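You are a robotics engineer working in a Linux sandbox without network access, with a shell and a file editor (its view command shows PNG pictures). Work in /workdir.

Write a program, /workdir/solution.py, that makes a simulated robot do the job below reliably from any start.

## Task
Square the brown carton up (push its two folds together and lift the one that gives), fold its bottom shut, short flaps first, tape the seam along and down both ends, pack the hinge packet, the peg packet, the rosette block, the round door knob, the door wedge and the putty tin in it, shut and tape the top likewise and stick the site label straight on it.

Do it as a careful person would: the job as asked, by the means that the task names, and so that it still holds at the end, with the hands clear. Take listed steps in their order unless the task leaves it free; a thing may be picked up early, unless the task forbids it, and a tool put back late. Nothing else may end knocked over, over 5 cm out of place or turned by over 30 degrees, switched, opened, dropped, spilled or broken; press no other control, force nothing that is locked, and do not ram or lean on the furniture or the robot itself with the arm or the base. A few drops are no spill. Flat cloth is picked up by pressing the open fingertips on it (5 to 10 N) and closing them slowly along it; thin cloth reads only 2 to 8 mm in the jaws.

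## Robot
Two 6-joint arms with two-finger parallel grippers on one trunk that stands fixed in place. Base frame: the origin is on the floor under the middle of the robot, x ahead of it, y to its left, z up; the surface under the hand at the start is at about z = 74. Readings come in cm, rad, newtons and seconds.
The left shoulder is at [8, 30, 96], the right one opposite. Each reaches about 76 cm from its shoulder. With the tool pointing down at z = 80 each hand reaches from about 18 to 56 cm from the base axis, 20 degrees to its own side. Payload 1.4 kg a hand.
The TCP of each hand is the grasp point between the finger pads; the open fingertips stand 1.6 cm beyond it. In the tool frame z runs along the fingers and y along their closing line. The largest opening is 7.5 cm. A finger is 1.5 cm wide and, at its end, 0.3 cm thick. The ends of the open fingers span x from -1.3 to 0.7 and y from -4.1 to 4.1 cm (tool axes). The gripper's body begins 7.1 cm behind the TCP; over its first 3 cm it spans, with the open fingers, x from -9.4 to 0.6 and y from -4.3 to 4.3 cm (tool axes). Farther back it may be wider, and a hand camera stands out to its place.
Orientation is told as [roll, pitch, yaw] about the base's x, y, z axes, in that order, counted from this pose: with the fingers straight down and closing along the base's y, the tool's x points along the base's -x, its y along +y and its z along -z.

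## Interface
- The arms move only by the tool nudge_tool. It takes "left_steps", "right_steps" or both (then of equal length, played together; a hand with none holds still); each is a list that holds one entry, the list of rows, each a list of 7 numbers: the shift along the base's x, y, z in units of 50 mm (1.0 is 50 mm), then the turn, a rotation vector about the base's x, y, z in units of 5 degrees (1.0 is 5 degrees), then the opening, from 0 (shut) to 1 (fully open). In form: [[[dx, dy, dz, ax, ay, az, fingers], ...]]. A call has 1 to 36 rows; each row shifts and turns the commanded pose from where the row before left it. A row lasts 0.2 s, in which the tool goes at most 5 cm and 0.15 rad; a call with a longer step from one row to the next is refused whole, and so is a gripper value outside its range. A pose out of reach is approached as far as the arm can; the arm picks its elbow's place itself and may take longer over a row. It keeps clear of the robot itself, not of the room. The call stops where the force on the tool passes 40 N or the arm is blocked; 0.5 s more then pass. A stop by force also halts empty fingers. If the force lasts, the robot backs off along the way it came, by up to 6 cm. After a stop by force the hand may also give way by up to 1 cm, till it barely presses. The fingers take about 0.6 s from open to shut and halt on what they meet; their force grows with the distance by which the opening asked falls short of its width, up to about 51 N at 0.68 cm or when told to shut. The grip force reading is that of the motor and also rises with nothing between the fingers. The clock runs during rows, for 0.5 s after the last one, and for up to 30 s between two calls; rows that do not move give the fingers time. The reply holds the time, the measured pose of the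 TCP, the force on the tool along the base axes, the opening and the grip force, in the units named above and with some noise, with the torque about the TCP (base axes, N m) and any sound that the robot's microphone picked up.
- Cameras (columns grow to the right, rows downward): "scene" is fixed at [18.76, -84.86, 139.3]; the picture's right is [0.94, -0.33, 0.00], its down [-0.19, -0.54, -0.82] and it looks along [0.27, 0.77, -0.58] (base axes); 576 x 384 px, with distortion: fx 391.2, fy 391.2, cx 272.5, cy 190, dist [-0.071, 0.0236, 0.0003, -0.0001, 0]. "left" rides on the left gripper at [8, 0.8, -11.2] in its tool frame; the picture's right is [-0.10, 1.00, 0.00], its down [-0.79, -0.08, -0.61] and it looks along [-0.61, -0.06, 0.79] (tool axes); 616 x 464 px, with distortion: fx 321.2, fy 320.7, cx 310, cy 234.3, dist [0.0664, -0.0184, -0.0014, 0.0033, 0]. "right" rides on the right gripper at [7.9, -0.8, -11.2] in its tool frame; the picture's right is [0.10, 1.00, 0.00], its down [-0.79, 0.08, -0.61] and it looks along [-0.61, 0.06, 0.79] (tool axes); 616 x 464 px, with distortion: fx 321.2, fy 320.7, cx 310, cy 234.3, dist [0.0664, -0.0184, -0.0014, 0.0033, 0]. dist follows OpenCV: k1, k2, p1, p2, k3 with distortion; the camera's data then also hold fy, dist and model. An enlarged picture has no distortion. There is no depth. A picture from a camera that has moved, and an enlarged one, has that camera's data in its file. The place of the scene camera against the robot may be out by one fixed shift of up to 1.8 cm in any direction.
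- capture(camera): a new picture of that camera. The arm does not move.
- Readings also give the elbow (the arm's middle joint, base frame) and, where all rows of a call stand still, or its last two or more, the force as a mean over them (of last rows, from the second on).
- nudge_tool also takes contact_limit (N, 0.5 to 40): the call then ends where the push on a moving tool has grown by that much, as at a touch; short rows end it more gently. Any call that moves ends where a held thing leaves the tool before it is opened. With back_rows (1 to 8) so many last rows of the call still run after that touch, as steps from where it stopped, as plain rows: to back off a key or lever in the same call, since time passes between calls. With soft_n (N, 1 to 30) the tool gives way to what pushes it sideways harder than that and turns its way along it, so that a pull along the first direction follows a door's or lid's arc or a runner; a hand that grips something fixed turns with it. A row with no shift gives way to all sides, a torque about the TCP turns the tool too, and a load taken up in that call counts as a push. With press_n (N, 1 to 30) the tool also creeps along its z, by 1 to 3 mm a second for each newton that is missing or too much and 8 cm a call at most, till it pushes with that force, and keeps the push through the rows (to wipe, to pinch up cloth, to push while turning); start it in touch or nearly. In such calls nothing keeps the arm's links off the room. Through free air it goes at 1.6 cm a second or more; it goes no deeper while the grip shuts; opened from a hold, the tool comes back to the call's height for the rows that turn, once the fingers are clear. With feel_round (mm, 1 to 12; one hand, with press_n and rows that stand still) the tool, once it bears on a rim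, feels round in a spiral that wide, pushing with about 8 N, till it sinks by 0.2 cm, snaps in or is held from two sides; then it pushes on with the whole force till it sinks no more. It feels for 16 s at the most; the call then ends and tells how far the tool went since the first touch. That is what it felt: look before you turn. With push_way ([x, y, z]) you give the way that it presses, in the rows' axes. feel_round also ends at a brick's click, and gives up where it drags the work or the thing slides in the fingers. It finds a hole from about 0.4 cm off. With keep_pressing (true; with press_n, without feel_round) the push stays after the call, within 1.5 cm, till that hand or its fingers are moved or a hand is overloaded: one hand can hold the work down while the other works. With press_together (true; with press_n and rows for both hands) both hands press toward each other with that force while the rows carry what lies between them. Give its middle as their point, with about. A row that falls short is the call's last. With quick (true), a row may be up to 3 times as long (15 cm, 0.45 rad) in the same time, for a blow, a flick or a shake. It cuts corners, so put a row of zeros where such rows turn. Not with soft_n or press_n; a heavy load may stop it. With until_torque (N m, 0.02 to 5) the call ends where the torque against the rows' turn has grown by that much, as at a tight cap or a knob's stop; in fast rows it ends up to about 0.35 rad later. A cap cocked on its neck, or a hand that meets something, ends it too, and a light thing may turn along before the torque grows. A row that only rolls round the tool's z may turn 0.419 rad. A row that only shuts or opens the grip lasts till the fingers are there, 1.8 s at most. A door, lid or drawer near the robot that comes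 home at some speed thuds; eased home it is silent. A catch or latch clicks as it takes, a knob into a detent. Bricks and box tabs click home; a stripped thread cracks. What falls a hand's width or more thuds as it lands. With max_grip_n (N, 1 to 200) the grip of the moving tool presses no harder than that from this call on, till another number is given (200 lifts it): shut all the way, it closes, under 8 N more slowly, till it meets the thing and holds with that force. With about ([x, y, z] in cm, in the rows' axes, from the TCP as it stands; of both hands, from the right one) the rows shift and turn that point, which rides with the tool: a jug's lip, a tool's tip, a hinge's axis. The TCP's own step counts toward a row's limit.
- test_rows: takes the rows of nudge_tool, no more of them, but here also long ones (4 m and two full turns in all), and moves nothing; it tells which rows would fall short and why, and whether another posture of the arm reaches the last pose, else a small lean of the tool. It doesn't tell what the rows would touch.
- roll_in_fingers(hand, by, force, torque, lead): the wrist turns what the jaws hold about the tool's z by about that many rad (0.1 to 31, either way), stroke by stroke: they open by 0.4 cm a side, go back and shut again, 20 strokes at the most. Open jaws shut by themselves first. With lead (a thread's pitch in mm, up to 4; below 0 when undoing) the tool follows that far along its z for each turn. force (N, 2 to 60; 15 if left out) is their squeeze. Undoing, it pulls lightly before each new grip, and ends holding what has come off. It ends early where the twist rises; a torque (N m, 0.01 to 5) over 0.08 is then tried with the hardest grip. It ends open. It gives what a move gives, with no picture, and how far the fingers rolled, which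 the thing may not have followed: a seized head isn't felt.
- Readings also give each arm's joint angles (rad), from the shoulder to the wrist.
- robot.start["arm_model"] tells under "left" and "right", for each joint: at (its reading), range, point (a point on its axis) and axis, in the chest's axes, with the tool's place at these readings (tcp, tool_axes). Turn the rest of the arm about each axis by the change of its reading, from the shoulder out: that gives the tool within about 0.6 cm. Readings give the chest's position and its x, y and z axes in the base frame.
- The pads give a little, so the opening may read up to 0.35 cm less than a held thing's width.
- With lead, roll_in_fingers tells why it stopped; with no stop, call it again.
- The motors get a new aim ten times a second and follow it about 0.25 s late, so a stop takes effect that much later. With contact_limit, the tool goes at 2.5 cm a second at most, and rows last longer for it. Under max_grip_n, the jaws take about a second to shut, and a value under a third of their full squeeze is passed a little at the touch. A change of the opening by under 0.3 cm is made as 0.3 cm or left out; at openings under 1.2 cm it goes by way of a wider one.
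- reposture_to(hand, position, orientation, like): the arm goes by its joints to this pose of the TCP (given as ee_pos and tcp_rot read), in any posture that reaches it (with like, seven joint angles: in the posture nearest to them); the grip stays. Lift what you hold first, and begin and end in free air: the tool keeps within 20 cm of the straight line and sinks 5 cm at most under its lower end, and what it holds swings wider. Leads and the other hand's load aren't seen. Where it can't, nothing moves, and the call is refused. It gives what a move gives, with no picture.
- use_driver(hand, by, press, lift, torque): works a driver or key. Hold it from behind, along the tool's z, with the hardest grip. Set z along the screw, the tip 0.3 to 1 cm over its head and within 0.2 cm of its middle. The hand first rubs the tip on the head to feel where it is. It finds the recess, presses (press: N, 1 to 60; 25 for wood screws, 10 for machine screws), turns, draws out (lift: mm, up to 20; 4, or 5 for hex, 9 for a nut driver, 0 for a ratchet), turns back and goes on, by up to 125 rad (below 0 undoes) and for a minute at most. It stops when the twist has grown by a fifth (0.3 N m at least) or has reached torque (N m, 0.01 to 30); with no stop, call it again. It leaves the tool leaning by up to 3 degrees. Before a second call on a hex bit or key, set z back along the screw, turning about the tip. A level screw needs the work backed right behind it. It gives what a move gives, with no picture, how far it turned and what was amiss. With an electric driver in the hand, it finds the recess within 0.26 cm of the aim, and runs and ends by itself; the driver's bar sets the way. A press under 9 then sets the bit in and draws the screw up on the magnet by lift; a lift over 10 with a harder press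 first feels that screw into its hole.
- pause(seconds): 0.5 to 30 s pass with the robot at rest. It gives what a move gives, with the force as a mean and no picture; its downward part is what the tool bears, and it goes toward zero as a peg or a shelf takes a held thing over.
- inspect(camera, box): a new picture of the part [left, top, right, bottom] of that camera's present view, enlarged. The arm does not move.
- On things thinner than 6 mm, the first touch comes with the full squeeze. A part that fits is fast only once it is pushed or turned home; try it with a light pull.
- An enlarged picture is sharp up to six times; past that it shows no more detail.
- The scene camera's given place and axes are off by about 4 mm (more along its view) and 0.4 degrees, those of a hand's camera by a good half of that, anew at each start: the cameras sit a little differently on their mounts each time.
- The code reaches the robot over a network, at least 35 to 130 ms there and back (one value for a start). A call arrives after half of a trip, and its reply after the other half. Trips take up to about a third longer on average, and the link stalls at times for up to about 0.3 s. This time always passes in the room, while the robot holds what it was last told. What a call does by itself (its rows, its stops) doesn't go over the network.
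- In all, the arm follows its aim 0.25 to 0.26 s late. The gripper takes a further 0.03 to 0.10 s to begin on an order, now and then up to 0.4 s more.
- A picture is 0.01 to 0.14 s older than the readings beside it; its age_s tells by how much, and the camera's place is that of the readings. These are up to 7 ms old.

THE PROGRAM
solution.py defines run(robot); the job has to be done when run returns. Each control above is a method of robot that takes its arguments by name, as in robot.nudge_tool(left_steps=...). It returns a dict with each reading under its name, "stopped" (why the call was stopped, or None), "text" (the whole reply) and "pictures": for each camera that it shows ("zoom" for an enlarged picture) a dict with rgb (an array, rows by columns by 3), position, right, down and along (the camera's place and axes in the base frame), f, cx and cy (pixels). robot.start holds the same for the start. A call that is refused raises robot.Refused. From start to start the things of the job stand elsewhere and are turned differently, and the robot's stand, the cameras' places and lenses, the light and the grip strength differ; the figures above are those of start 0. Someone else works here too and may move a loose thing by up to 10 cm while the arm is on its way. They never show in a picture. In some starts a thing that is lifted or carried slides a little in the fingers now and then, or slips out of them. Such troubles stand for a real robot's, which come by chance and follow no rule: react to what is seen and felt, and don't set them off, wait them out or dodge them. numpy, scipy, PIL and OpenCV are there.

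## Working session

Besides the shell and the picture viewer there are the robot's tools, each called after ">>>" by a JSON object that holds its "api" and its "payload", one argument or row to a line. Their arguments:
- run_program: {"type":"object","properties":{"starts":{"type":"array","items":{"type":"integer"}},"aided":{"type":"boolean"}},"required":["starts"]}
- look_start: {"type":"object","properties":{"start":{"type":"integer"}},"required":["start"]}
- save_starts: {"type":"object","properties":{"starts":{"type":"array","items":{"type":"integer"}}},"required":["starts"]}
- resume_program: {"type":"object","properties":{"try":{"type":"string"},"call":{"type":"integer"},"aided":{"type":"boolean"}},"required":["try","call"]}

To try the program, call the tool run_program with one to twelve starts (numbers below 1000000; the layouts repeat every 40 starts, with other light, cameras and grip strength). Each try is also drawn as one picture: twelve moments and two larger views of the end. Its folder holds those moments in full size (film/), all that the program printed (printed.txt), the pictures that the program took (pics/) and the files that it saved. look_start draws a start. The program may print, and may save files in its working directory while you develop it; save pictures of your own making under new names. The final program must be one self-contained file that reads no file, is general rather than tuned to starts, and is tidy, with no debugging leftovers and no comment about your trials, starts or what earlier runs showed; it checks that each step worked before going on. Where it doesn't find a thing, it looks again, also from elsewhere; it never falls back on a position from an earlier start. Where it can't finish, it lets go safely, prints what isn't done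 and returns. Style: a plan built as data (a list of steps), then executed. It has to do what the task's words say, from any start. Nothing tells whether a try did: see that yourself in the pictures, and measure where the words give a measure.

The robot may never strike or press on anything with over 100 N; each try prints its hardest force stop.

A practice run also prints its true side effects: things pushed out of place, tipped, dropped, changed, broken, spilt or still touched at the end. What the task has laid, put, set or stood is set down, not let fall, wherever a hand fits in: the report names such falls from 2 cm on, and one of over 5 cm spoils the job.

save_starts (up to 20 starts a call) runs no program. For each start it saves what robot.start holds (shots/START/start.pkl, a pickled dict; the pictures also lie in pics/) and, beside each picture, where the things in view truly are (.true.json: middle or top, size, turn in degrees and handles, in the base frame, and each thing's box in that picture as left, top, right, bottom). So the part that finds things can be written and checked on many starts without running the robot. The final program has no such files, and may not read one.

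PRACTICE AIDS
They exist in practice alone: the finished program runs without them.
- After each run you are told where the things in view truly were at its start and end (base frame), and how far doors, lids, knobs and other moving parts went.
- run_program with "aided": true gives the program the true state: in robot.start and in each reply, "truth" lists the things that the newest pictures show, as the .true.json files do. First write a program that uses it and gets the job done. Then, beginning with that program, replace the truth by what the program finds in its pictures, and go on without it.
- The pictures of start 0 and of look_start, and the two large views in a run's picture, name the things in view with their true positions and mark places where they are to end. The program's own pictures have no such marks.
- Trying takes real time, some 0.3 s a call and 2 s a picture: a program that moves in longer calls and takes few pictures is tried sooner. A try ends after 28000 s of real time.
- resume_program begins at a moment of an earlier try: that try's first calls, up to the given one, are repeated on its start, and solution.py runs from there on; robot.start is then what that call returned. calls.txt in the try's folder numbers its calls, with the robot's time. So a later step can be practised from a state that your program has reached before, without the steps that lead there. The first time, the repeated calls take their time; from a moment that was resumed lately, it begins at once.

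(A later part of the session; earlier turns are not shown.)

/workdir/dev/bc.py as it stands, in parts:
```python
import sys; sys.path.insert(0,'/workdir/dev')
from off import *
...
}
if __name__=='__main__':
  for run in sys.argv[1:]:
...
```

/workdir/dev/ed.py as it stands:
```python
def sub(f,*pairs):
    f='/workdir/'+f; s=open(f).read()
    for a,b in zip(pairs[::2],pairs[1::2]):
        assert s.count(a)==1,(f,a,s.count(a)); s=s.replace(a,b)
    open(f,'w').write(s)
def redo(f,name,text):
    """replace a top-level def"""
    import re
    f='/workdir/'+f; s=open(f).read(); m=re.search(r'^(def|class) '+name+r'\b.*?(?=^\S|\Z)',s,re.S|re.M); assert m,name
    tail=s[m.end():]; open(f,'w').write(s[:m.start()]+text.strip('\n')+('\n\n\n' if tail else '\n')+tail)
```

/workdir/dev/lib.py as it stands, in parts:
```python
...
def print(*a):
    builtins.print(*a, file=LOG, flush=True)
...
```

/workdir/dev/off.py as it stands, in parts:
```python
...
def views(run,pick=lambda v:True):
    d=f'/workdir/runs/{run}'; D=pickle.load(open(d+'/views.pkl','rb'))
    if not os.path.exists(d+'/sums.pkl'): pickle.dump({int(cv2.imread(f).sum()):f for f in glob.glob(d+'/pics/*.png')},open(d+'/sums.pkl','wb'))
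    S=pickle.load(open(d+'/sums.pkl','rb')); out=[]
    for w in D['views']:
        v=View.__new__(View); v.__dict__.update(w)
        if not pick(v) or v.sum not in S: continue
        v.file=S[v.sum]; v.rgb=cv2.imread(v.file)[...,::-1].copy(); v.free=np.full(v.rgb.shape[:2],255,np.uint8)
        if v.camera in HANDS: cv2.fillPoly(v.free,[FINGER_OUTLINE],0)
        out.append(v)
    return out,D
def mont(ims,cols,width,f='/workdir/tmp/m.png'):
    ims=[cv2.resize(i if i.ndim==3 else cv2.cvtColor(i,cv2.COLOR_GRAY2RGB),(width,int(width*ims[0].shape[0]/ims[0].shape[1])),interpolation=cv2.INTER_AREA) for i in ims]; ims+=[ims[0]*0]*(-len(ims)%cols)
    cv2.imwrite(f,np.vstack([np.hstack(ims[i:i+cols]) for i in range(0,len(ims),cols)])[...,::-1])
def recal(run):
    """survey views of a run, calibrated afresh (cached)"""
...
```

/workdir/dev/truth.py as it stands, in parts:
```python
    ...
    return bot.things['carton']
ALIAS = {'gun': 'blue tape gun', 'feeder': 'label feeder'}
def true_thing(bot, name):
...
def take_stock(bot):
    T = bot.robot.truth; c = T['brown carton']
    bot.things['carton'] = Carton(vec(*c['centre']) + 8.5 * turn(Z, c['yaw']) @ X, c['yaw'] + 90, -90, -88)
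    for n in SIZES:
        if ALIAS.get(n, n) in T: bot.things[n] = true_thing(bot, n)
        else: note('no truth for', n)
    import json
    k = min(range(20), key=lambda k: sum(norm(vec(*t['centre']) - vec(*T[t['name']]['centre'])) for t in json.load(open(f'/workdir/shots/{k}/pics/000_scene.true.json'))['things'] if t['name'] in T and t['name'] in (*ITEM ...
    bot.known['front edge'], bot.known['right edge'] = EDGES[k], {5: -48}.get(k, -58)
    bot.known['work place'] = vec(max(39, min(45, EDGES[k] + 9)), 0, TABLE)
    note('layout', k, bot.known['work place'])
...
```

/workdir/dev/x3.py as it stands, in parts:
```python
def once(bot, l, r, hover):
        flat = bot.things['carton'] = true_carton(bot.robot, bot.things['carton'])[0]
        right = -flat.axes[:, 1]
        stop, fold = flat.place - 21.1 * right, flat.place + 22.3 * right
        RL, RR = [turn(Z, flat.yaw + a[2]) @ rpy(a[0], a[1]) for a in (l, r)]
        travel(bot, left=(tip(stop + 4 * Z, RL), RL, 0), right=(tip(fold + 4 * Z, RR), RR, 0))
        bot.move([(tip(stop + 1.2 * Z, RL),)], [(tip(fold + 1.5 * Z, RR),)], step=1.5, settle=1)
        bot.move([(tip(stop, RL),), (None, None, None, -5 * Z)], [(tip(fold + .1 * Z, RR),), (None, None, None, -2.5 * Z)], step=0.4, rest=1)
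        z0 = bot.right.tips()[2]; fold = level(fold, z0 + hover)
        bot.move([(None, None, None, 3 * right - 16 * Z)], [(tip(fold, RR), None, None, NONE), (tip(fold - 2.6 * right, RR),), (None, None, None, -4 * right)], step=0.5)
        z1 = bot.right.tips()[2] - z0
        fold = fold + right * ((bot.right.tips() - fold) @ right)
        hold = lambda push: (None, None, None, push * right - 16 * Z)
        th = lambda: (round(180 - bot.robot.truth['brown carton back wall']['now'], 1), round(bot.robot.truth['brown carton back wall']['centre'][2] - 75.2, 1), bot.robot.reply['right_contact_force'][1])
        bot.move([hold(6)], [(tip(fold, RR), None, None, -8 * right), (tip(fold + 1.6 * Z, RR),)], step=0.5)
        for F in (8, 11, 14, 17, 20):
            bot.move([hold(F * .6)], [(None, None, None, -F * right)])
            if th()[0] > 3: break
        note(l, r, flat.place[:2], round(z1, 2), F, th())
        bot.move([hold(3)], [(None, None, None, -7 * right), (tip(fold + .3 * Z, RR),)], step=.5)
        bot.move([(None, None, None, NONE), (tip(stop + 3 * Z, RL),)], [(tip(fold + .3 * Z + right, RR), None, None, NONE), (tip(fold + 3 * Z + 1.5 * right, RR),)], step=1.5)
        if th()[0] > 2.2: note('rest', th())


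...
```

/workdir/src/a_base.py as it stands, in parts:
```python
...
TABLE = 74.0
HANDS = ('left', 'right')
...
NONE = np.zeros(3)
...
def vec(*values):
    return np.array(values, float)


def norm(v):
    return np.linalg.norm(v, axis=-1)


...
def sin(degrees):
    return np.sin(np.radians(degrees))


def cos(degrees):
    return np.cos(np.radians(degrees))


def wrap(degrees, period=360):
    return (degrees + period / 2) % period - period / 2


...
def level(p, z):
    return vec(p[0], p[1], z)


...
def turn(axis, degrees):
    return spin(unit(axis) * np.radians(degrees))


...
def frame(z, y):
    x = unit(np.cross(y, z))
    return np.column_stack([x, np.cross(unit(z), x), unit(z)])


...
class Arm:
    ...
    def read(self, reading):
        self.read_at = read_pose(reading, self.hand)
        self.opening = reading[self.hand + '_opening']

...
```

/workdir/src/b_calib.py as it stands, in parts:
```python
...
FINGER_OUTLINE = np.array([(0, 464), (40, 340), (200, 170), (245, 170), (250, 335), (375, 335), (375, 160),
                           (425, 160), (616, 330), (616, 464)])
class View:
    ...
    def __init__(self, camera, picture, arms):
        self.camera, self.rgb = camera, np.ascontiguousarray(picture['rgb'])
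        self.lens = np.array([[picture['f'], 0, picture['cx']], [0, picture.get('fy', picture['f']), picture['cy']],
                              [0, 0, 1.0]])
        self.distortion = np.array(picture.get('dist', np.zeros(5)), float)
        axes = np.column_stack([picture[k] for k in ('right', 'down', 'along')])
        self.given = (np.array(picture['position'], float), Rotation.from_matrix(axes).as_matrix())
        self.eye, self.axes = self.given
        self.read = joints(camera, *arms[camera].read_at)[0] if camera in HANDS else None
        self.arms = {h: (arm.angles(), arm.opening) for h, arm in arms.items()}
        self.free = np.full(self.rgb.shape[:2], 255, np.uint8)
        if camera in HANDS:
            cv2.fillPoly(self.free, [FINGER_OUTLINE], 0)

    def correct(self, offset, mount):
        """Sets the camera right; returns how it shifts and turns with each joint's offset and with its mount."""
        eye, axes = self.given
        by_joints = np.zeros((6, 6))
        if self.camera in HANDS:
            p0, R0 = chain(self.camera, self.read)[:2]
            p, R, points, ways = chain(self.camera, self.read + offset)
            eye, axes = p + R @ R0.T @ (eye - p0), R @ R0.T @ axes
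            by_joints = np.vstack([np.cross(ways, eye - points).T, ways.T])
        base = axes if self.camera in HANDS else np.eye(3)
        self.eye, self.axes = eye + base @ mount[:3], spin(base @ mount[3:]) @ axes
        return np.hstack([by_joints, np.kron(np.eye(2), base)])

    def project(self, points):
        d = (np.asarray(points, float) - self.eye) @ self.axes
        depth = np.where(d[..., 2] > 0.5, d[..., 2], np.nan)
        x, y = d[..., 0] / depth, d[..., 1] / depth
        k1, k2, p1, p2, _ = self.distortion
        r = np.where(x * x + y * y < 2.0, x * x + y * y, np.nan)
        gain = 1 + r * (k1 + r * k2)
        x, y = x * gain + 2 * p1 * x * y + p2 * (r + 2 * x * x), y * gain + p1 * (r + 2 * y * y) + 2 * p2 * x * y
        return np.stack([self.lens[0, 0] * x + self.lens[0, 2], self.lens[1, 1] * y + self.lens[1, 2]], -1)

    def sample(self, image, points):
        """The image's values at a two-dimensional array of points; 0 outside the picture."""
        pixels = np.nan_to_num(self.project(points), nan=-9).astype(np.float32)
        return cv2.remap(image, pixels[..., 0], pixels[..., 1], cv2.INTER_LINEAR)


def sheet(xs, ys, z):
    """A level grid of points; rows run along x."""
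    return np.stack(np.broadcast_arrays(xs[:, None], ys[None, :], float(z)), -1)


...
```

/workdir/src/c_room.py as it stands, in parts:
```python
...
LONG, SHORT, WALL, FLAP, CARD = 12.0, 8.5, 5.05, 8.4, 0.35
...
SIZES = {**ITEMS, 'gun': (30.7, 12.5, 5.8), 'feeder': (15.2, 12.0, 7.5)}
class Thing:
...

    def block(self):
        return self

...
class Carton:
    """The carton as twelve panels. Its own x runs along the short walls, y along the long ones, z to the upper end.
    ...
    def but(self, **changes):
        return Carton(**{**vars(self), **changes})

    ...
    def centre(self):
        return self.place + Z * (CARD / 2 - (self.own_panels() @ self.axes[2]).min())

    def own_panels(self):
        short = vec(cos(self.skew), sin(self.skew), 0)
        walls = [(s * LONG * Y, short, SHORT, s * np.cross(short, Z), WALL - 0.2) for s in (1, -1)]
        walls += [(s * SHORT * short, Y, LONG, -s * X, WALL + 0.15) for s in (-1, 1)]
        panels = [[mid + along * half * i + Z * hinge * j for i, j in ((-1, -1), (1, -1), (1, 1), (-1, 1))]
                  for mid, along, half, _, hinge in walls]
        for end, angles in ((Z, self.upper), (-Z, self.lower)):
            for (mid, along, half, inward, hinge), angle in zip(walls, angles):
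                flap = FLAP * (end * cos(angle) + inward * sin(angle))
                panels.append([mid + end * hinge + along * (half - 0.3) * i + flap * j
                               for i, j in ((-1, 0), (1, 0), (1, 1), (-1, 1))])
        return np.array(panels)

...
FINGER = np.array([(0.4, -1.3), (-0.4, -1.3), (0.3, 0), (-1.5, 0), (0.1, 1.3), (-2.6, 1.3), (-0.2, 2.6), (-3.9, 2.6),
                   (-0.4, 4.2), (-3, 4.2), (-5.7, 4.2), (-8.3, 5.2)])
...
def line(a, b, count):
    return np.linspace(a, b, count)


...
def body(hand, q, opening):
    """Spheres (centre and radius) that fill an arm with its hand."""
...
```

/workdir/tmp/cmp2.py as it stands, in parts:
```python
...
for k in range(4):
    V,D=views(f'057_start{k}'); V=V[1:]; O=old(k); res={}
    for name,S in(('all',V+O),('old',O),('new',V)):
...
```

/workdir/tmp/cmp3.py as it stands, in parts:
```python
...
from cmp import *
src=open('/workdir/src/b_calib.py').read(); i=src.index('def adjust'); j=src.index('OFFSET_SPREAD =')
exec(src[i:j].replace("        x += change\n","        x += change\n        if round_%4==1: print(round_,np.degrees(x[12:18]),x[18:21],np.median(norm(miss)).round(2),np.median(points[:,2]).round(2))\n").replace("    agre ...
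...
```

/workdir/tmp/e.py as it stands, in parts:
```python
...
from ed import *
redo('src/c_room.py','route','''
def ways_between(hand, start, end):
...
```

View /workdir/tmp/m.png

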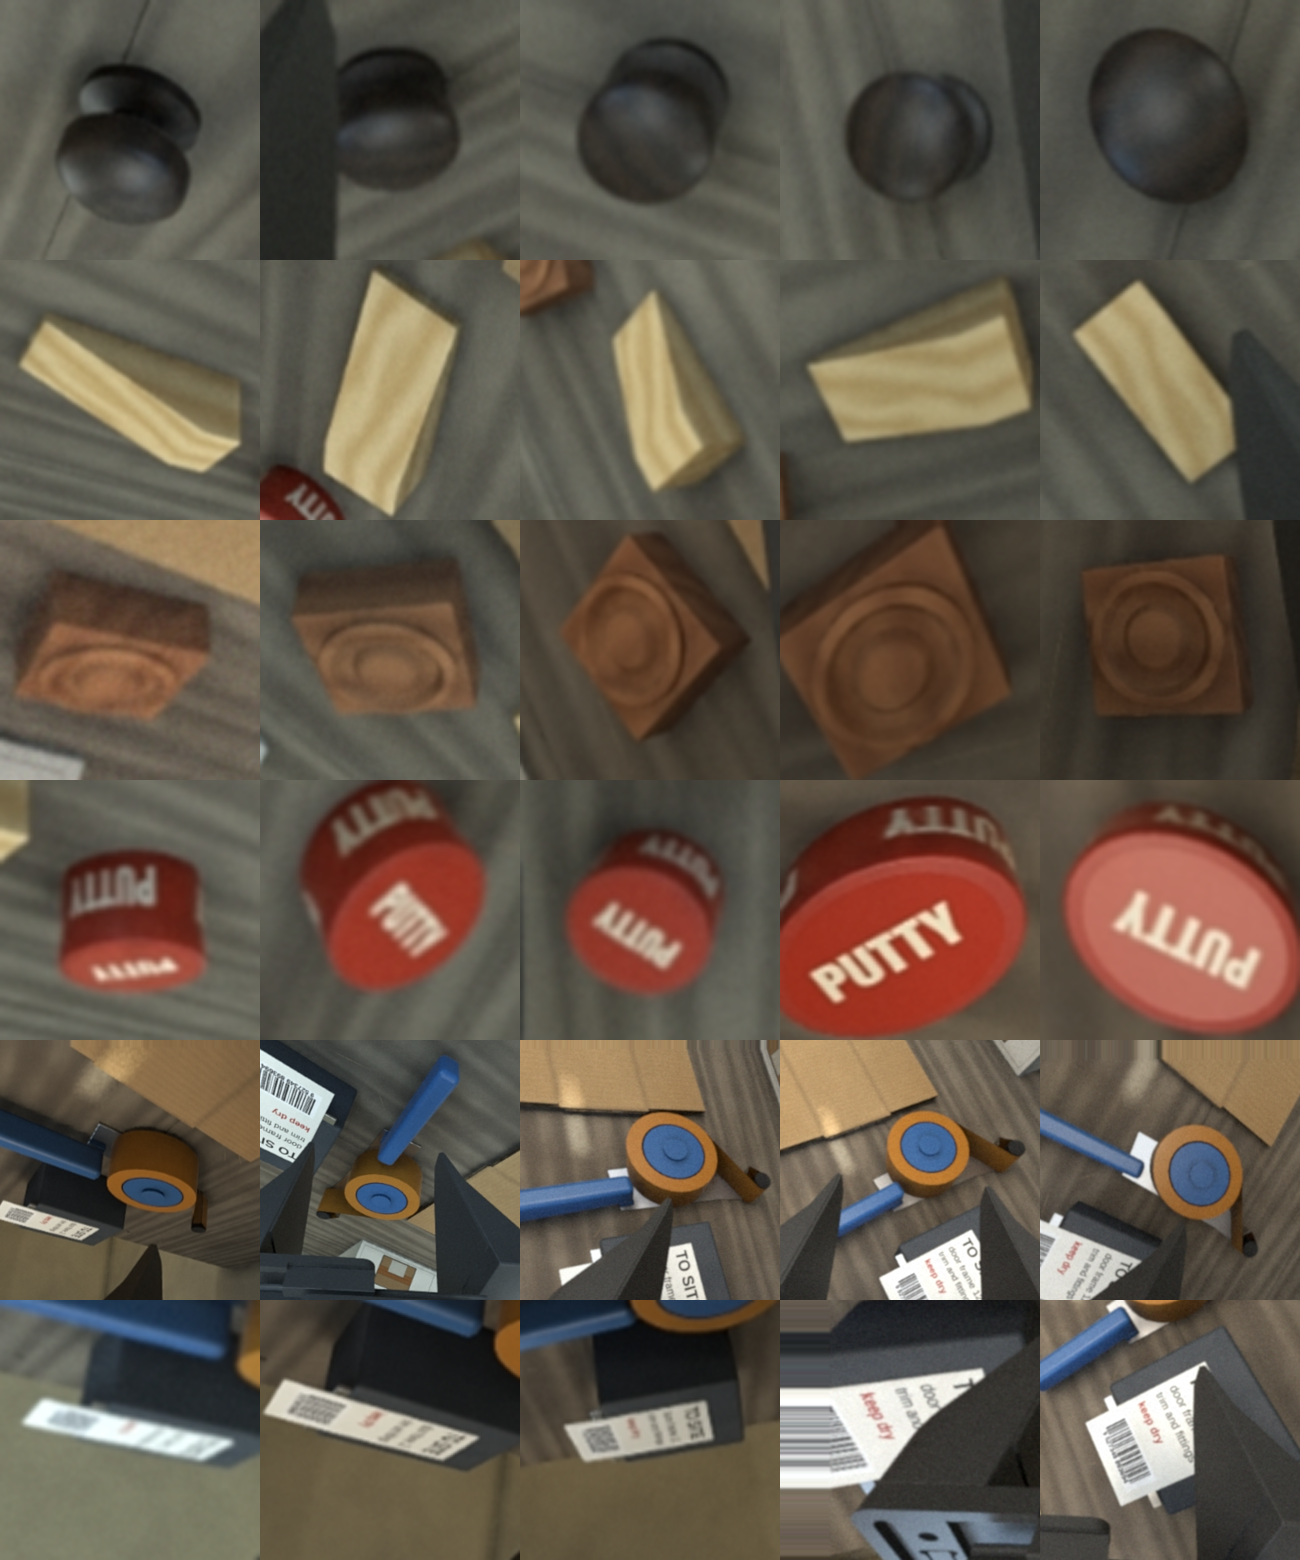

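```bash
cd /workdir && cp -r src src_old1 && python3 - <<'E'
import sys; sys.path.insert(0,'dev')
from ed import *
redo('src/c_room.py','Thing','''
def prism(corners, foot, top, paint):
    """The faces and edges of an upright prism; `top` may give each corner a height of its own."""
    low, high = (np.column_stack([corners, np.broadcast_to(z, len(corners))]) for z in (foot, top))
    n, after = len(corners), np.roll(np.arange(len(corners)), -1)
    faces = [*np.stack([low, low[after], high[after], high], 1)] + [high[[i, i + 1, n - 2 - i, n - 1 - i]] for i in range(n // 2 - 1)]
    edges = [np.stack(ends, 1) for ends in [(low, low[after]), (high, high[after])] + [(low, high)] * (n == 4)]
    return np.array(faces), np.vstack(edges), [paint] * len(faces)


def slab(x0, x1, width, foot, top, paint, y=0.0):
    return prism([(x, y + s * width / 2) for x, s in ((x0, -1), (x0, 1), (x1, 1), (x1, -1))], foot, top, paint)


def drum(radius, foot, top, paint, x=0.0, y=0.0):
    return prism([(x + radius * cos(a), y + radius * sin(a)) for a in range(0, 360, 30)], foot, top, paint)


SHAPES = {
    'hinge packet': [slab(-4, 4, 4.8, 0, 2.8, 'blue')],
    'peg packet': [slab(-3.75, 3.75, 4.5, 0, 3.4, 'green')],
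    'rosette block': [slab(-2.8, 2.8, 5.6, 0, 2.0, 'mahogany')],
    'round door knob': [drum(2.2, 0, 0.4, 'black'), drum(2.42, 2.4, 3.2, 'black')],
    'door wedge': [slab(-4.2, 4.2, 3.6, 0, [3.4, 3.4, 0.3, 0.3], 'pine')],
    'putty tin': [drum(2.74, 0, 3.4, 'red')],
    'gun': [slab(-15.35, -3, 3.0, 1.7, 4.1, 'blue', -1.7), drum(5.5, 0.5, 5.3, 'orange', 3.4, 0.8),
            drum(3.7, 5.3, 5.4, 'blue', 3.4, 0.8), drum(1.2, 0.4, 5.4, None, 14.15, -5.05)],
    'feeder': [slab(-4.4, 7.6, 11.8, 0, 7.3, None), slab(-6.7, 4.7, 7.6, 7.5, 7.51, 'white')],
}


class Thing:
    """An upright block of the given size, by default standing on the table."""

    def __init__(self, size, place, yaw=0.0, foot=TABLE, name=None):
        self.size, self.yaw, self.name = np.array(size, float), yaw, name
        self.centre = level(place, foot + size[2] / 2)

    @property
    def axes(self):
        return turn(Z, self.yaw)

    @property
    def foot(self):
        return self.centre[2] - self.size[2] / 2

    def block(self):
        return self

    def distance(self, points):
        beyond = np.abs((points - self.centre) @ self.axes) - self.size / 2
        return norm(np.maximum(beyond, 0)) + np.minimum(beyond.max(-1), 0)

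    def varied(self, change):
        return Thing(self.size, self.centre + vec(*change[:2], 0), wrap(self.yaw + change[2]), self.foot, self.name)

    def shape(self):
        faces, edges, paints = (np.concatenate(part) for part in zip(*SHAPES[self.name]))
        origin = level(self.centre, self.foot)
        return origin + faces @ self.axes.T, origin + edges @ self.axes.T, paints
''')
sub('src/c_room.py','''    def block(self):
        corners =''','''    def varied(self, change):
        return self.but(place=self.place + vec(*change[:2], 0), yaw=self.yaw + change[2],
                        skew=max(-88.0, self.skew + change[3]), upper=self.upper + change[4:8])

    def shape(self):
        panels = self.panels()
        return panels, np.stack([panels, np.roll(panels, -1, 1)], 2).reshape(-1, 2, 3), np.array(['card'] * 12)

    def block(self):
        corners =''')
E
cat > src/d_fit.py <<'E'


# ---------------------------------------------------------------- fitting shapes to pictures

def tones(rgb):
    """Brightness, redness and blueness of each pixel, on a scale of logarithms."""
    r, g, b = np.moveaxis(np.log(np.asarray(rgb, np.float32) + 6), -1, 0)
    return np.stack([(r + g + b) / 3, r - g, b - g], -1)


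def edge_field(view):
    """Each edge of a picture as a thin line of vectors that tell its strength and twice its direction."""
    image = cv2.GaussianBlur(tones(view.rgb) * np.float32([1, 2, 2]), (0, 0), 1.2)
    dx, dy = (np.int16(cv2.Sobel(image, -1, *order) * 500) for order in ((1, 0), (0, 1)))
    gx, gy = dx.astype(np.float32), dy.astype(np.float32)
    field = np.stack([(gy * gy - gx * gx).sum(-1), (-2 * gx * gy).sum(-1)], -1)
    faint = max(130.0, 2.5 * np.sqrt(np.median(norm(field)[view.free > 0])))
    lines = (cv2.Canny(dx, dy, 0.4 * faint, 0.6 * faint, L2gradient=True) > 0) & (view.free > 0)
    return np.float32(field / (norm(field) + faint ** 2)[..., None] * lines[..., None])


def likeness(tone, paint):
    """From -1 to 1: how well tones, counted from those of the table, suit a paint."""
    middle, spread = PAINTS[paint]
    return np.float32(2 / (1 + (((tone - middle) @ spread) ** 2).sum(-1) ** 2) - 1)


def first_hit(eye, points, faces):
    """How far toward each point the line of sight gets before it meets a face (1: at the point)."""
    rays, sides = points - eye, np.cross(faces - eye, np.roll(faces, -1, 1) - eye)
    within = (rays @ sides.reshape(-1, 3).T).reshape(len(rays), -1, 4)
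    normals = np.cross(faces[:, 2] - faces[:, 0], faces[:, 3] - faces[:, 1])
    share = ((faces[:, 0] - eye) * normals).sum(-1) / (rays @ normals.T + 1e-9)
    return np.where(((within >= 0).all(-1) | (within <= 0).all(-1)) & (share > 0), share, np.inf).min(-1)


class Probe:
    """Short strokes on the edges of a thing and spots on its faces, with which pictures are tested for it."""

    def __init__(self, thing):
        faces, edges, paints = thing.shape()
        self.step = np.clip(norm(edges[:, 1] - edges[:, 0]).sum() / 300, 0.8, 2.5)
        counts = np.ceil(norm(edges[:, 1] - edges[:, 0]) / self.step).astype(int)
        self.edge = np.repeat(np.arange(len(edges)), counts)
        self.share = np.concatenate([(np.arange(n) + 0.5) / n for n in counts])[:, None]
        shares = (0.12, 0.5, 0.88) if len(faces) < 20 else (0.25, 0.75)
        self.blend = np.array([((1 - u) * (1 - v), u * (1 - v), u * v, (1 - u) * v) for u in shares for v in shares])
        self.paints = np.repeat(paints, len(self.blend))
        self.length = (norm(edges[:, 1] - edges[:, 0]) / np.maximum(counts, 1))[self.edge]

    def points(self, thing):
        """The middles of the strokes, a point a little along each, and the spots."""
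        faces, edges, _ = thing.shape()
        a, b = edges[self.edge].transpose(1, 0, 2)
        middles = a + (b - a) * self.share
        return np.vstack([middles, middles + (b - a) * 0.02, (self.blend @ faces).reshape(-1, 3)])

    def weights(self, thing, view, others):
        """How much each stroke and spot counts in a picture, and which strokes lie on the thing's outline."""
        faces, n = thing.shape()[0], len(self.edge)
        points = self.points(thing)
        rays = points - view.eye
        shown = first_hit(view.eye, points, np.vstack([faces, *others])) > 1 - 0.25 / norm(rays)
        shown &= view.sample(view.free, points[None])[0] > 0
        across = np.cross(points[n:2 * n] - points[:n], rays[:n])
        seen = norm(across) / (norm(points[n:2 * n] - points[:n]) * norm(rays[:n]) + 1e-9)
        across *= 0.5 / (norm(across)[:, None] + 1e-9)
        outline = np.any([np.isinf(first_hit(view.eye, points[:n] + s * across, faces)) for s in (1, -1)], 0)
        normals = np.repeat(np.cross(faces[:, 2] - faces[:, 0], faces[:, 3] - faces[:, 1]), len(self.blend), 0)
        area = np.abs((normals * rays[2 * n:]).sum(-1)) / norm(rays[2 * n:])
        return shown[:n] * seen * self.length * np.where(outline, 1, 0.6), shown[2 * n:] * area * self.paints.astype(bool), outline

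    def test(self, view, points, blur, strokes, spots):
        """For many placings of the points: how well each chosen stroke meets an edge and each spot its paint."""
        n, width = len(self.edge), max(0.9, blur * view.lens[0, 0] / norm(points[0].mean(0) - view.eye))
        pixels = np.nan_to_num(view.project(points[:, np.r_[strokes, strokes + n, spots + 2 * n]]), nan=-99).astype(np.float32)
        at, along, spot = np.split(pixels, [len(strokes), 2 * len(strokes)], 1)
        way = (along - at).view(np.complex64)[..., 0] ** 2
        field = view.blurred('edges', width, at) * 2.5 * width
        met = np.clip((field[..., 0] * way.real + field[..., 1] * way.imag) / (np.abs(way) + 1e-12), -0.3, 1)
        suited = np.zeros(spot.shape[:2])
        for paint in set(self.paints[spots]):
            suited[:, self.paints[spots] == paint] = view.blurred(paint, width, spot[:, self.paints[spots] == paint])
        return met, suited


def fit(thing, views, spread, others=(), paint=1.0):
    """Shifts, turns and bends a thing, by about the given spreads, till it best suits the pictures.

    Returns it with the share of its outline that meets edges and the share of its faces that has its paint.
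    """
    probe, chance, spread = Probe(thing), np.random.default_rng(1), np.r_[spread, np.zeros(8 - len(spread))]
    free, others = np.flatnonzero(spread), [other.shape()[0] for other in others]
    crowd = chance.normal(size=(2000, 8)) * spread * chance.choice([0.2, 0.5, 1], (2000, 1))
    best = crowd[0] = np.zeros(8)
    for blur in np.geomspace(np.clip(spread[0] / 3, 0.6, 1.6), 0.1, 13):
        now, change = thing.varied(best), crowd - best
        base = probe.points(now)
        terms, ways, unit_ = [np.ones(len(crowd))], [base], np.zeros(8)
        for k in free:
            if k < 2:
                terms, ways, unit_[k] = terms + [change[:, k]], ways + [0 * base + np.eye(3)[k]], 1
            else:
                half, whole = (probe.points(now.varied(np.eye(8)[k] * angle)) - base for angle in (20, 40))
                sine, bow = np.tensordot(np.linalg.inv([[sin(a), 1 - cos(a)] for a in (20, 40)]), [half, whole], 1)
                terms, ways = terms + [sin(change[:, k]), 1 - cos(change[:, k])], ways + [sine, bow]
                unit_[k] = 90 / max(norm(sine).max(), 2.0)
        points = np.tensordot(np.float32(terms).T, np.float32(ways), 1)
        edges, faces, totals = np.zeros((len(crowd), 2)), np.zeros(len(crowd)), np.full(3, 1e-6)
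        for view in views:
            on_edges, on_faces, outline = probe.weights(now, view, others)
            strokes, spots = np.flatnonzero(on_edges), np.flatnonzero(on_faces * paint)
            if len(strokes):
                met, suited = probe.test(view, points, blur, strokes, spots)
                weights = np.column_stack([on_edges, on_edges * outline])[strokes]
                edges, faces, totals = edges + met @ weights, faces + suited @ on_faces[spots], totals + [*weights.sum(0), on_faces.sum()]
        score = edges[:, 0] / totals[0] + paint * faces / totals[2] - 0.004 * ((crowd[:, free] / spread[free]) ** 2).sum(1)
        order = np.argsort(-score)
        best, merit = crowd[order[0]], (edges[order[0], 1] / totals[1], (1 + faces[order[0]] / totals[2]) / 2, totals[1])
        steps = chance.normal(size=(300, 8)) * (chance.random((300, 8)) < 0.55) * unit_ * blur * chance.choice([0.3, 0.8, 2], (300, 1))
        steps[:, 4:] += chance.normal(size=(300, 4)) * spread[4:] * (chance.random((300, 4)) < 0.08)
        crowd = np.vstack([crowd[order[:10]], crowd[order[np.int32(chance.exponential(40 * blur, 300)) % 300]] + steps])
    return thing.varied(best), merit
E
python3 - <<'E'
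import sys; sys.path.insert(0,'/workdir/dev')
from ed import *
sub('src/b_calib.py','''        self.free = np.full(self.rgb.shape[:2], 255, np.uint8)
        if camera in HANDS:
            cv2.fillPoly(self.free, [FINGER_OUTLINE], 0)
''','''        self.free = np.full(self.rgb.shape[:2], 255, np.uint8)
        self.maps = {}
        if camera in HANDS:
            cv2.fillPoly(self.free, [FINGER_OUTLINE], 0)

    def hide_arms(self):
        for hand, (q, opening) in self.arms.items():
            spheres = body(hand, q, opening)
            if hand == self.camera:
                spheres = spheres[np.r_[:2 * len(FINGER) * (opening < 7), -18:0]]
            for ball in spheres:
                ray = ball[:3] - self.eye
                aside = frame(ray, self.axes[:, 0] + 0.01)[:, :2] @ [cos(line(0, 330, 12)), sin(line(0, 330, 12))]
                rim = self.project(ball[:3] + (ball[3] + 0.5) * aside.T)
                rim = rim[np.isfinite(rim[:, 0])]
                if len(rim) > 2:
                    cv2.fillConvexPoly(self.free, cv2.convexHull(np.int32(rim)), 0)

    def blurred(self, kind, width, pixels):
        """At the pixels: the picture's edges, or its likeness to a paint, blurred over a width."""
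        if kind not in self.maps:
            self.maps[kind] = [edge_field(self) if kind == 'edges' else
                               likeness(cv2.GaussianBlur(tones(self.rgb), (0, 0), 1) - self.table, kind) * (self.free > 0)]
            self.maps[kind] += [cv2.pyrDown(self.maps[kind][0])]
            self.maps[kind] += [cv2.pyrDown(self.maps[kind][1])]
        coarse = int(np.clip(np.log2(width / 1.5), 0, 2))
        image = cv2.GaussianBlur(self.maps[kind][coarse], (0, 0), width / 2 ** coarse)
        return cv2.remap(image, np.ascontiguousarray(pixels / 2 ** coarse), None, cv2.INTER_LINEAR)
''')
s=open('/workdir/dev/off.py').read()
s=s.replace("        if v.camera in HANDS: cv2.fillPoly(v.free,[FINGER_OUTLINE],0)\n","        v.maps={}\n        if v.camera in HANDS: cv2.fillPoly(v.free,[FINGER_OUTLINE],0)\n")
s+='''
def draw(v,things,col=(0,255,0),im=None):
    im=(v.rgb*np.where(v.free>0,1,.6)[...,None]).astype(np.uint8) if im is None else im
    for t in things:
        pr=Probe(t); w,_,o=pr.weights(t,v,[]); P=v.project(pr.points(t)[:len(w)])
        for p,oo in zip(P[w>0],o[w>0]): cv2.circle(im,tuple((p*16).astype(int)),16,col if oo else (255,0,255),-1,cv2.LINE_AA,4)
    return im
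'''
open('/workdir/dev/off.py','w').write(s)
E
cat > tmp/a.py <<'E'
import sys; sys.path.insert(0,'/workdir/dev')
from off import *
ims=[]
V,D=views('074_start1',lambda v:v.tag in('square_up','stand_up','true_up','fold_short_flaps','fold_long_flaps') and v.camera in HANDS)
for v in V: v.hide_arms()
for pair in zip(V[::2],V[1::2]):
    c=Carton(**pair[0].expect); fr=pair[0].free_names; t0=time.time()
    sp=[2.5,2.5,6,15*('skew' in fr)]+[15*('short flaps' in fr)]*2+[10*('long flaps' in fr)]*2
    f,m=fit(c,pair,sp,paint=0)
    print(pair[0].tag,fr,c.place[:2],'->',f.place[:2],round(f.yaw),round(f.skew),f.upper.round(),np.round(m,2),round(time.time()-t0,1))
    ims+=[draw(v,[f]) for v in pair]+[cv2.cvtColor((255*norm(pair[1].maps['edges'][0])).astype(np.uint8),cv2.COLOR_GRAY2RGB)]
mont([i[:350] for i in ims],3,480)
E
python3 tmp/a.py
```

```text
square_up ('again', 'carton') [52.84 -0.78] -> [54.07  0.15] 9 -88 [0. 0. 0. 0.] [  0.34   0.5  139.85] 0.3
square_up ('skew',) [51.98  6.16] -> [52.48  5.93] 8 -11 [0. 0. 0. 0.] [  0.54   0.5  166.09] 0.3
stand_up ('skew',) [45.  0.] -> [47.39  5.  ] 0 -28 [0. 0. 0. 0.] [  0.41   0.5  204.75] 0.3
true_up ('skew',) [45.  0.] -> [44.61  0.56] 1 -2 [15. 15.  0.  0.] [  0.3    0.5  171.63] 0.3
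fold_short_flaps ('skew', 'short flaps') [44.68 -0.79] -> [44.71 -1.22] 3 -5 [103. 100.   0.   0.] [  0.3    0.5  197.05] 0.4
fold_long_flaps ('skew', 'long flaps') [45. -5.] -> [42.93 -4.85] 2 -2 [90. 90. 91. 91.] [  0.54   0.5  144.01] 0.3
```

View /workdir/tmp/m.png

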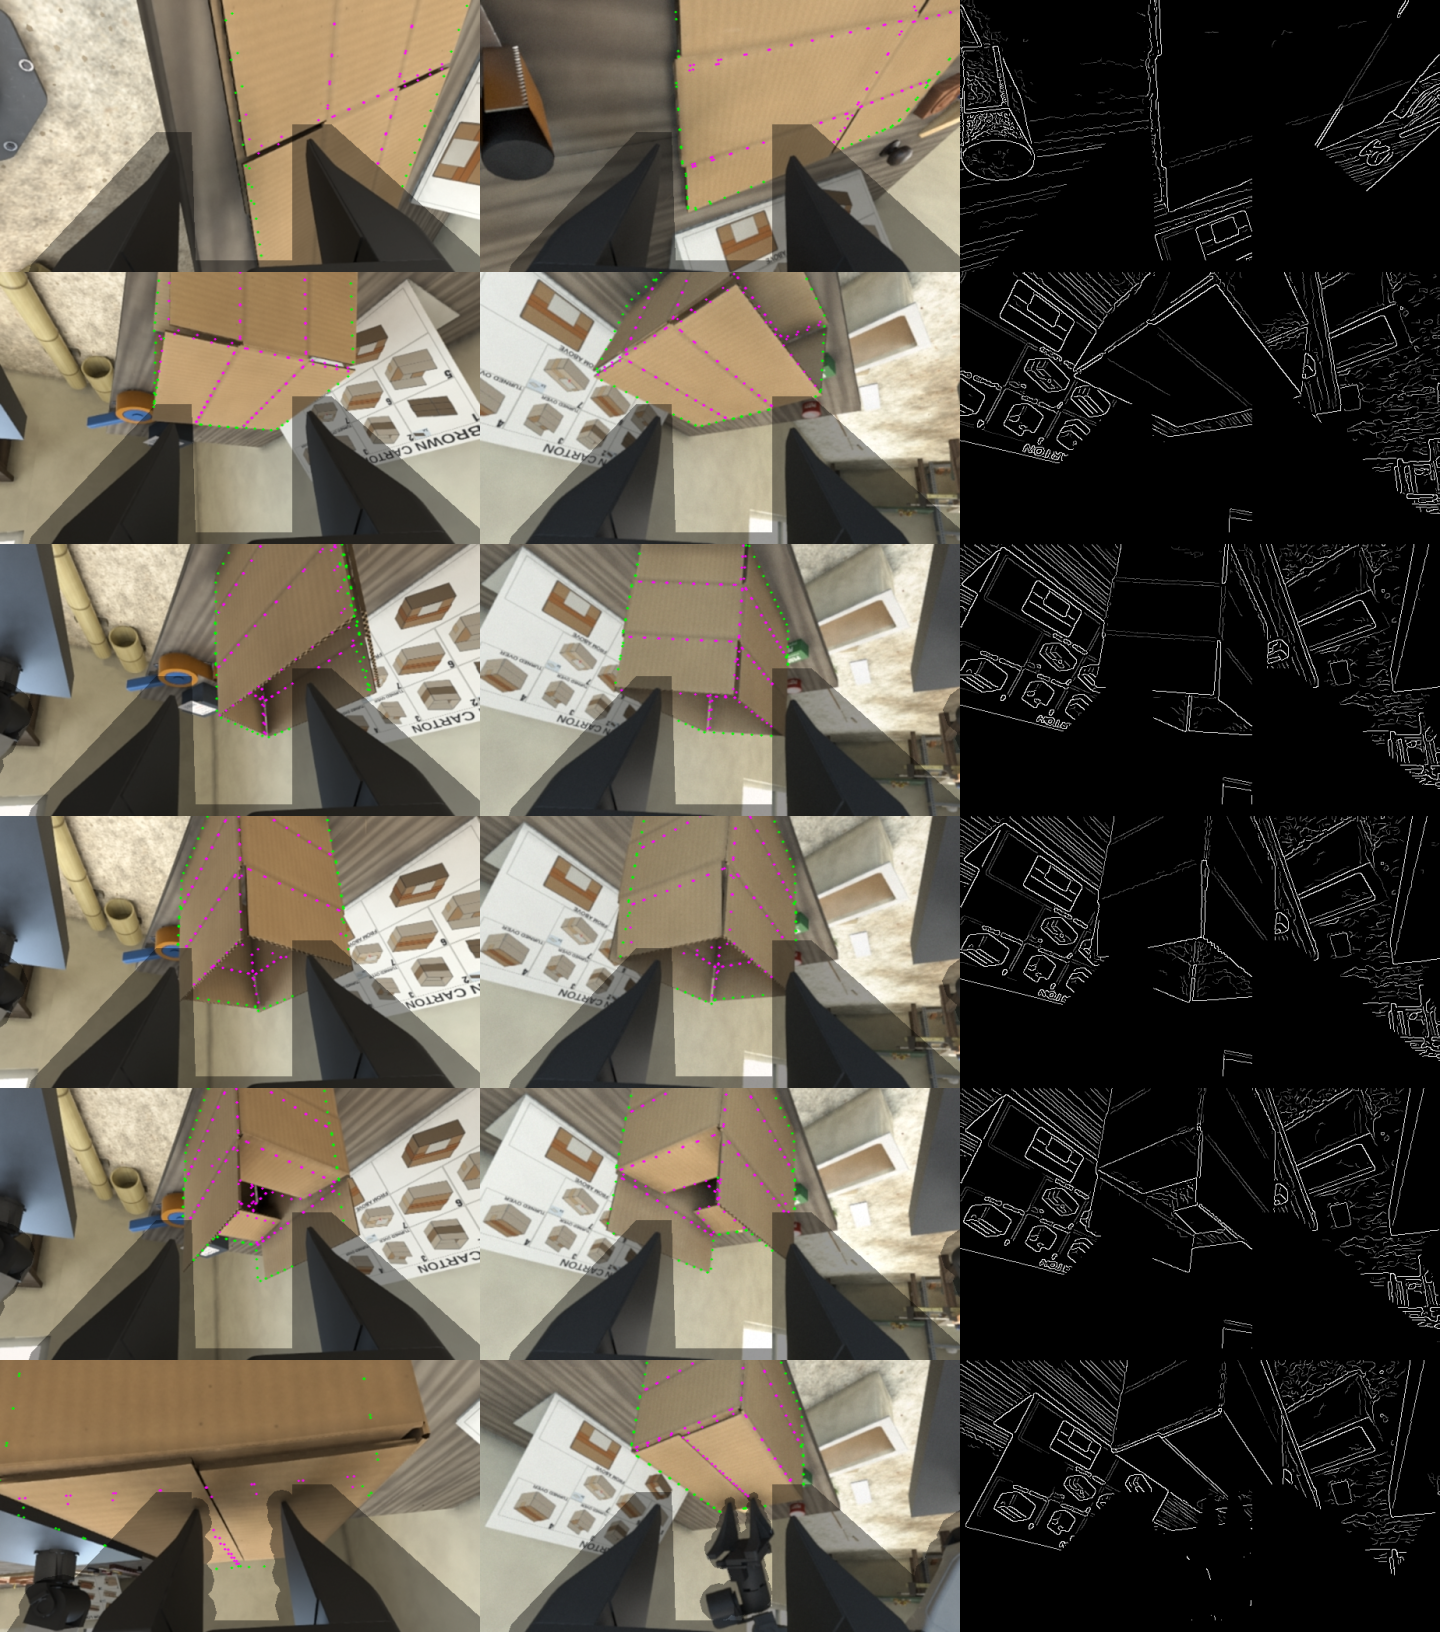

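```bash
cd /workdir && python3 - <<'E'
import sys; sys.path.insert(0,'/workdir/dev')
from ed import *
sub('src/c_room.py','''        panels = [[mid + along''','''        walls = [(mid - inward * CARD / 2, along, half, inward, hinge) for mid, along, half, inward, hinge in walls]
        panels = [[mid + along''','''        panels = self.panels()
        return panels, np.stack([panels, np.roll(panels, -1, 1)], 2).reshape(-1, 2, 3), np.array(['card'] * 12)
''','''        panels = self.panels()
        normals = np.cross(panels[:, 1] - panels[:, 0], panels[:, 3] - panels[:, 0])[:, None]
        faces = np.vstack([panels + side * normals / norm(normals)[..., None] for side in (CARD / 2, -CARD / 2)])
        return faces, np.stack([faces, np.roll(faces, -1, 1)], 2).reshape(-1, 2, 3), np.array(['card'] * 24)
''')
sub('src/d_fit.py','> 1 - 0.25 / norm(rays)','> 1 - 0.1 / norm(rays)','.sum() / 300, 0.8, 2.5)','.sum() / 300, 0.8, 2.0)','if len(faces) < 20 else','if len(faces) < 25 else')
E
sed -i 's/^mont(\[i\[:350\] for i in ims\],3,480)/mont([i[:350] for k,i in enumerate(ims) if k%3<2],4,400)/' tmp/a.py; python3 tmp/a.py
cat > dev/col.py <<'E'
import sys; sys.path.insert(0,'/workdir/dev')
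from off import *
ALIAS = {'gun': 'blue tape gun', 'feeder': 'site label'}
def truth_things(T,shift=NONE):
    c=T['brown carton']; out={'carton':Carton(vec(*c['centre'])+8.5*turn(Z,c['yaw'])@X+shift,c['yaw']+90,-90,-88)}
    for n in SIZES:
        t=T.get(ALIAS.get(n,n))
        if t: out[n]=Thing(SIZES[n],vec(*t['centre'])+shift+(n=='feeder')*turn(Z,t['yaw']+90)@X,t['yaw']+90*(n=='feeder'),name=n)
    return out
def survey(k):
    V,D=recal(f'057_start{k}'); V=[v for v in V if v.camera in HANDS]
    for v in V: v.hide_arms()
    return V,D
def best_views(V,t,others,n=6):
    pr=Probe(t); O=[o.shape()[0] for o in others]
    return sorted(V,key=lambda v:-pr.weights(t,v,O)[0].sum()/norm(t.centre-v.eye))[:n]
if __name__=='__main__':
    R=[]
    for k in range(10):
        V,D=survey(k); T=truth_things(D['truth']); c=T['carton']
        f,m=fit(c,best_views(V,c,[],8),[1.5,1.5,2],paint=0); sh=f.place-c.place; T=truth_things(D['truth'],sh); s=f'{k} shift {sh[:2].round(1)} {f.yaw-c.yaw:.1f} q{m[0]:.2f} |'
        for n,t in T.items():
            O=[o for o in T.values() if o is not t]; W=best_views(V,t,O)
            if n=='door wedge': t=max((t,t.varied([0,0,180])),key=lambda t:fit(t,W,[.5,.5,3],O,0)[1][0]); s+=f' flip={t is not T[n]}'
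            f,m=fit(t,W,[.5,.5,3],O,0); s+=f' {n[:5]} {(f.centre-t.centre)[:2].round(1)} {m[0]:.2f}'; pr=Probe(f)
            for v in V:
                _,w,_=pr.weights(f,v,[o.shape()[0] for o in O]); P=pr.points(f)[2*len(pr.edge):]
                col=tones(v.sample(cv2.GaussianBlur(v.rgb,(0,0),1),P[None])[0])
                R+=[(k,v.camera,V.index(v),p,ww,c) for p,ww,c in zip(pr.paints,w,col) if ww>0]
        G=sheet(np.arange(38,66,1.),np.arange(-45,60,1.),74).reshape(-1,3); G=G[np.all([t.block().distance(G)>3 for t in T.values()],0)]; F=np.vstack([t.shape()[0] for t in T.values()])
        for i,v in enumerate(V):
            ok=(v.sample(v.free,G[None])[0]>0)&(first_hit(v.eye,G,F)>1)
            R+=[(k,v.camera,i,'table',1,c) for c in tones(v.sample(cv2.GaussianBlur(v.rgb,(0,0),1),G[None])[0])[ok]]
            R.append((k,v.camera,i,'finger',1,np.median(tones(v.rgb[370:450,150:480]).reshape(-1,3),0)))
        print(s)
    pickle.dump(R,open('/workdir/tmp/col.pkl','wb'))
E
python3 dev/col.py
```

```text
square_up ('again', 'carton') [52.84 -0.78] -> [53.32 -0.01] 9 -88 [0. 0. 0. 0.] [  0.54   0.5  164.48] 0.4
square_up ('skew',) [51.98  6.16] -> [52.34  6.5 ] 8 -16 [0. 0. 0. 0.] [  0.59   0.5  219.58] 0.5
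stand_up ('skew',) [45.  0.] -> [47.59  5.35] -1 -29 [0. 0. 0. 0.] [  0.36   0.5  326.24] 0.5
true_up ('skew',) [45.  0.] -> [45.24 -0.24] 1 -2 [15. 15.  0.  0.] [  0.33   0.5  195.46] 0.4
fold_short_flaps ('skew', 'short flaps') [44.68 -0.79] -> [44.91 -1.07] 4 -4 [104. 108.   0.   0.] [  0.32   0.5  186.53] 0.5
fold_long_flaps ('skew', 'long flaps') [45. -5.] -> [43.27 -4.05] 1 -3 [90. 90. 93. 96.] [ 0.34  0.5  87.07] 0.4
0 shift [-1.6  0.4] 0.3 q0.65 | carto [-0.  0.] 0.65 hinge [-0.1  0. ] 0.56 peg p [-0.2  0.1] 0.58 roset [-0.2  0.1] 0.67 round [-0.1  0. ] 0.58 flip=False door  [-0.2  0.1] 0.64 putty [-0.3  0. ] 0.62 gun [0.4 0.1] 0.42 feede [ 0.3 -0.3] 0.41
1 shift [0.2 1. ] 1.3 q0.63 | carto [0. 0.] 0.64 hinge [-0.9  0.1] 0.59 peg p [-0.7 -0.1] 0.61 roset [-0.8  0.2] 0.54 round [-1.2  0.3] 0.35 flip=False door  [-1.1  0.3] 0.50 putty [-1.1  0. ] 0.49 gun [0.9 0.1] 0.46 feede [ 1.1 -0.2] 0.45
2 shift [-1.4  1.1] 1.1 q0.53 | carto [0.  0.1] 0.54 hinge [-0.6  0.1] 0.55 peg p [-0.9  0.1] 0.58 roset [-0.8  0. ] 0.51 round [-0.7  0.4] 0.59 flip=False door  [-1.   0.3] 0.42 putty [-0.7  0.7] 0.63 gun [0.7 0.2] 0.51 feede [ 0.8 -0.2] 0.56
3 shift [0.1 0.5] 1.8 q0.58 | carto [0. 0.] 0.64 hinge [-0.6 -0.1] 0.79 peg p [-0.9 -0.1] 0.69 roset [-0.4 -0. ] 0.35 round [-0.8 -0. ] 0.43 flip=False door  [-1.   0.2] 0.52 putty [-1.4 -0.1] 0.44 gun [0.4 0.8] 0.34 feede [ 0.9 -0.3] 0.47
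4 shift [-0.6  0.8] 1.8 q0.62 | carto [0. 0.] 0.64 hinge [-0.7 -0.2] 0.71 peg p [-1.3  0.1] 0.36 roset [-1.1 -0. ] 0.44 round [-1.6  0.1] 0.27 flip=False door  [-1.2 -0.2] 0.58 putty [-0.9  0.4] 0.40 gun [1.2 0.1] 0.40 feede [ 1.4 -0.1] 0.45
5 shift [ 0.4 -1.2] -1.7 q0.64 | carto [0. 0.] 0.64 hinge [ 1.1 -0.2] 0.67 peg p [1.  0.6] 0.50 roset [1.3 1.8] 0.58 round [0.9 0.4] 0.59 flip=False door  [ 1. -0.] 0.55 putty [ 0.6 -0.7] 0.64 gun [-0.8  0.2] 0.50 feede [-1.8 -0. ] 0.56
6 shift [-1.   0.7] 2.0 q0.58 | carto [0. 0.] 0.56 hinge [-0.7  0.1] 0.74 peg p [-1.1  0.6] 0.81 roset [-0.3  0.6] 0.72 round [-1.   0.2] 0.57 flip=False door  [-0.6  0.4] 0.64 putty [-0.9  0.4] 0.74 gun [1.  0.6] 0.51 feede [1.2 0. ] 0.54
7 shift [ 0.2 -0.9] -1.0 q0.61 | carto [-0. -0.] 0.62 hinge [ 0.5 -0.2] 0.71 peg p [0.5 0.7] 0.46 roset [ 0.1 -0.4] 0.64 round [ 0.6 -0.5] 0.56 flip=False door  [0.6 0.2] 0.36 putty [0.6 0.1] 0.55 gun [-0.3  0. ] 0.43 feede [-1.1  0.1] 0.52
8 shift [-1.1 -0.7] -1.2 q0.62 | carto [-0.  0.] 0.60 hinge [1.  0.3] 0.60 peg p [ 0.7 -0.5] 0.47 roset [ 0.1 -0.3] 0.45 round [0.6 0.4] 0.61 flip=False door  [0.6 0. ] 0.55 putty [ 0.7 -0. ] 0.58 gun [-0.2  0. ] 0.45 feede [-0.8 -0.3] 0.49
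9 shift [-1.3 -0.1] -0.0 q0.38 | carto [0. 0.] 0.41 hinge [-0.1  0.3] 0.42 peg p [0.4 0.1] 0.65 roset [0.2 0.6] 0.43 round [0.4 0.7] 0.49 flip=False door  [0.3 0.3] 0.40 putty [0.5 0.6] 0.50 gun [ 0.6 -0.1] 0.41 feede [ 0.9 -0.5] 0.48
```

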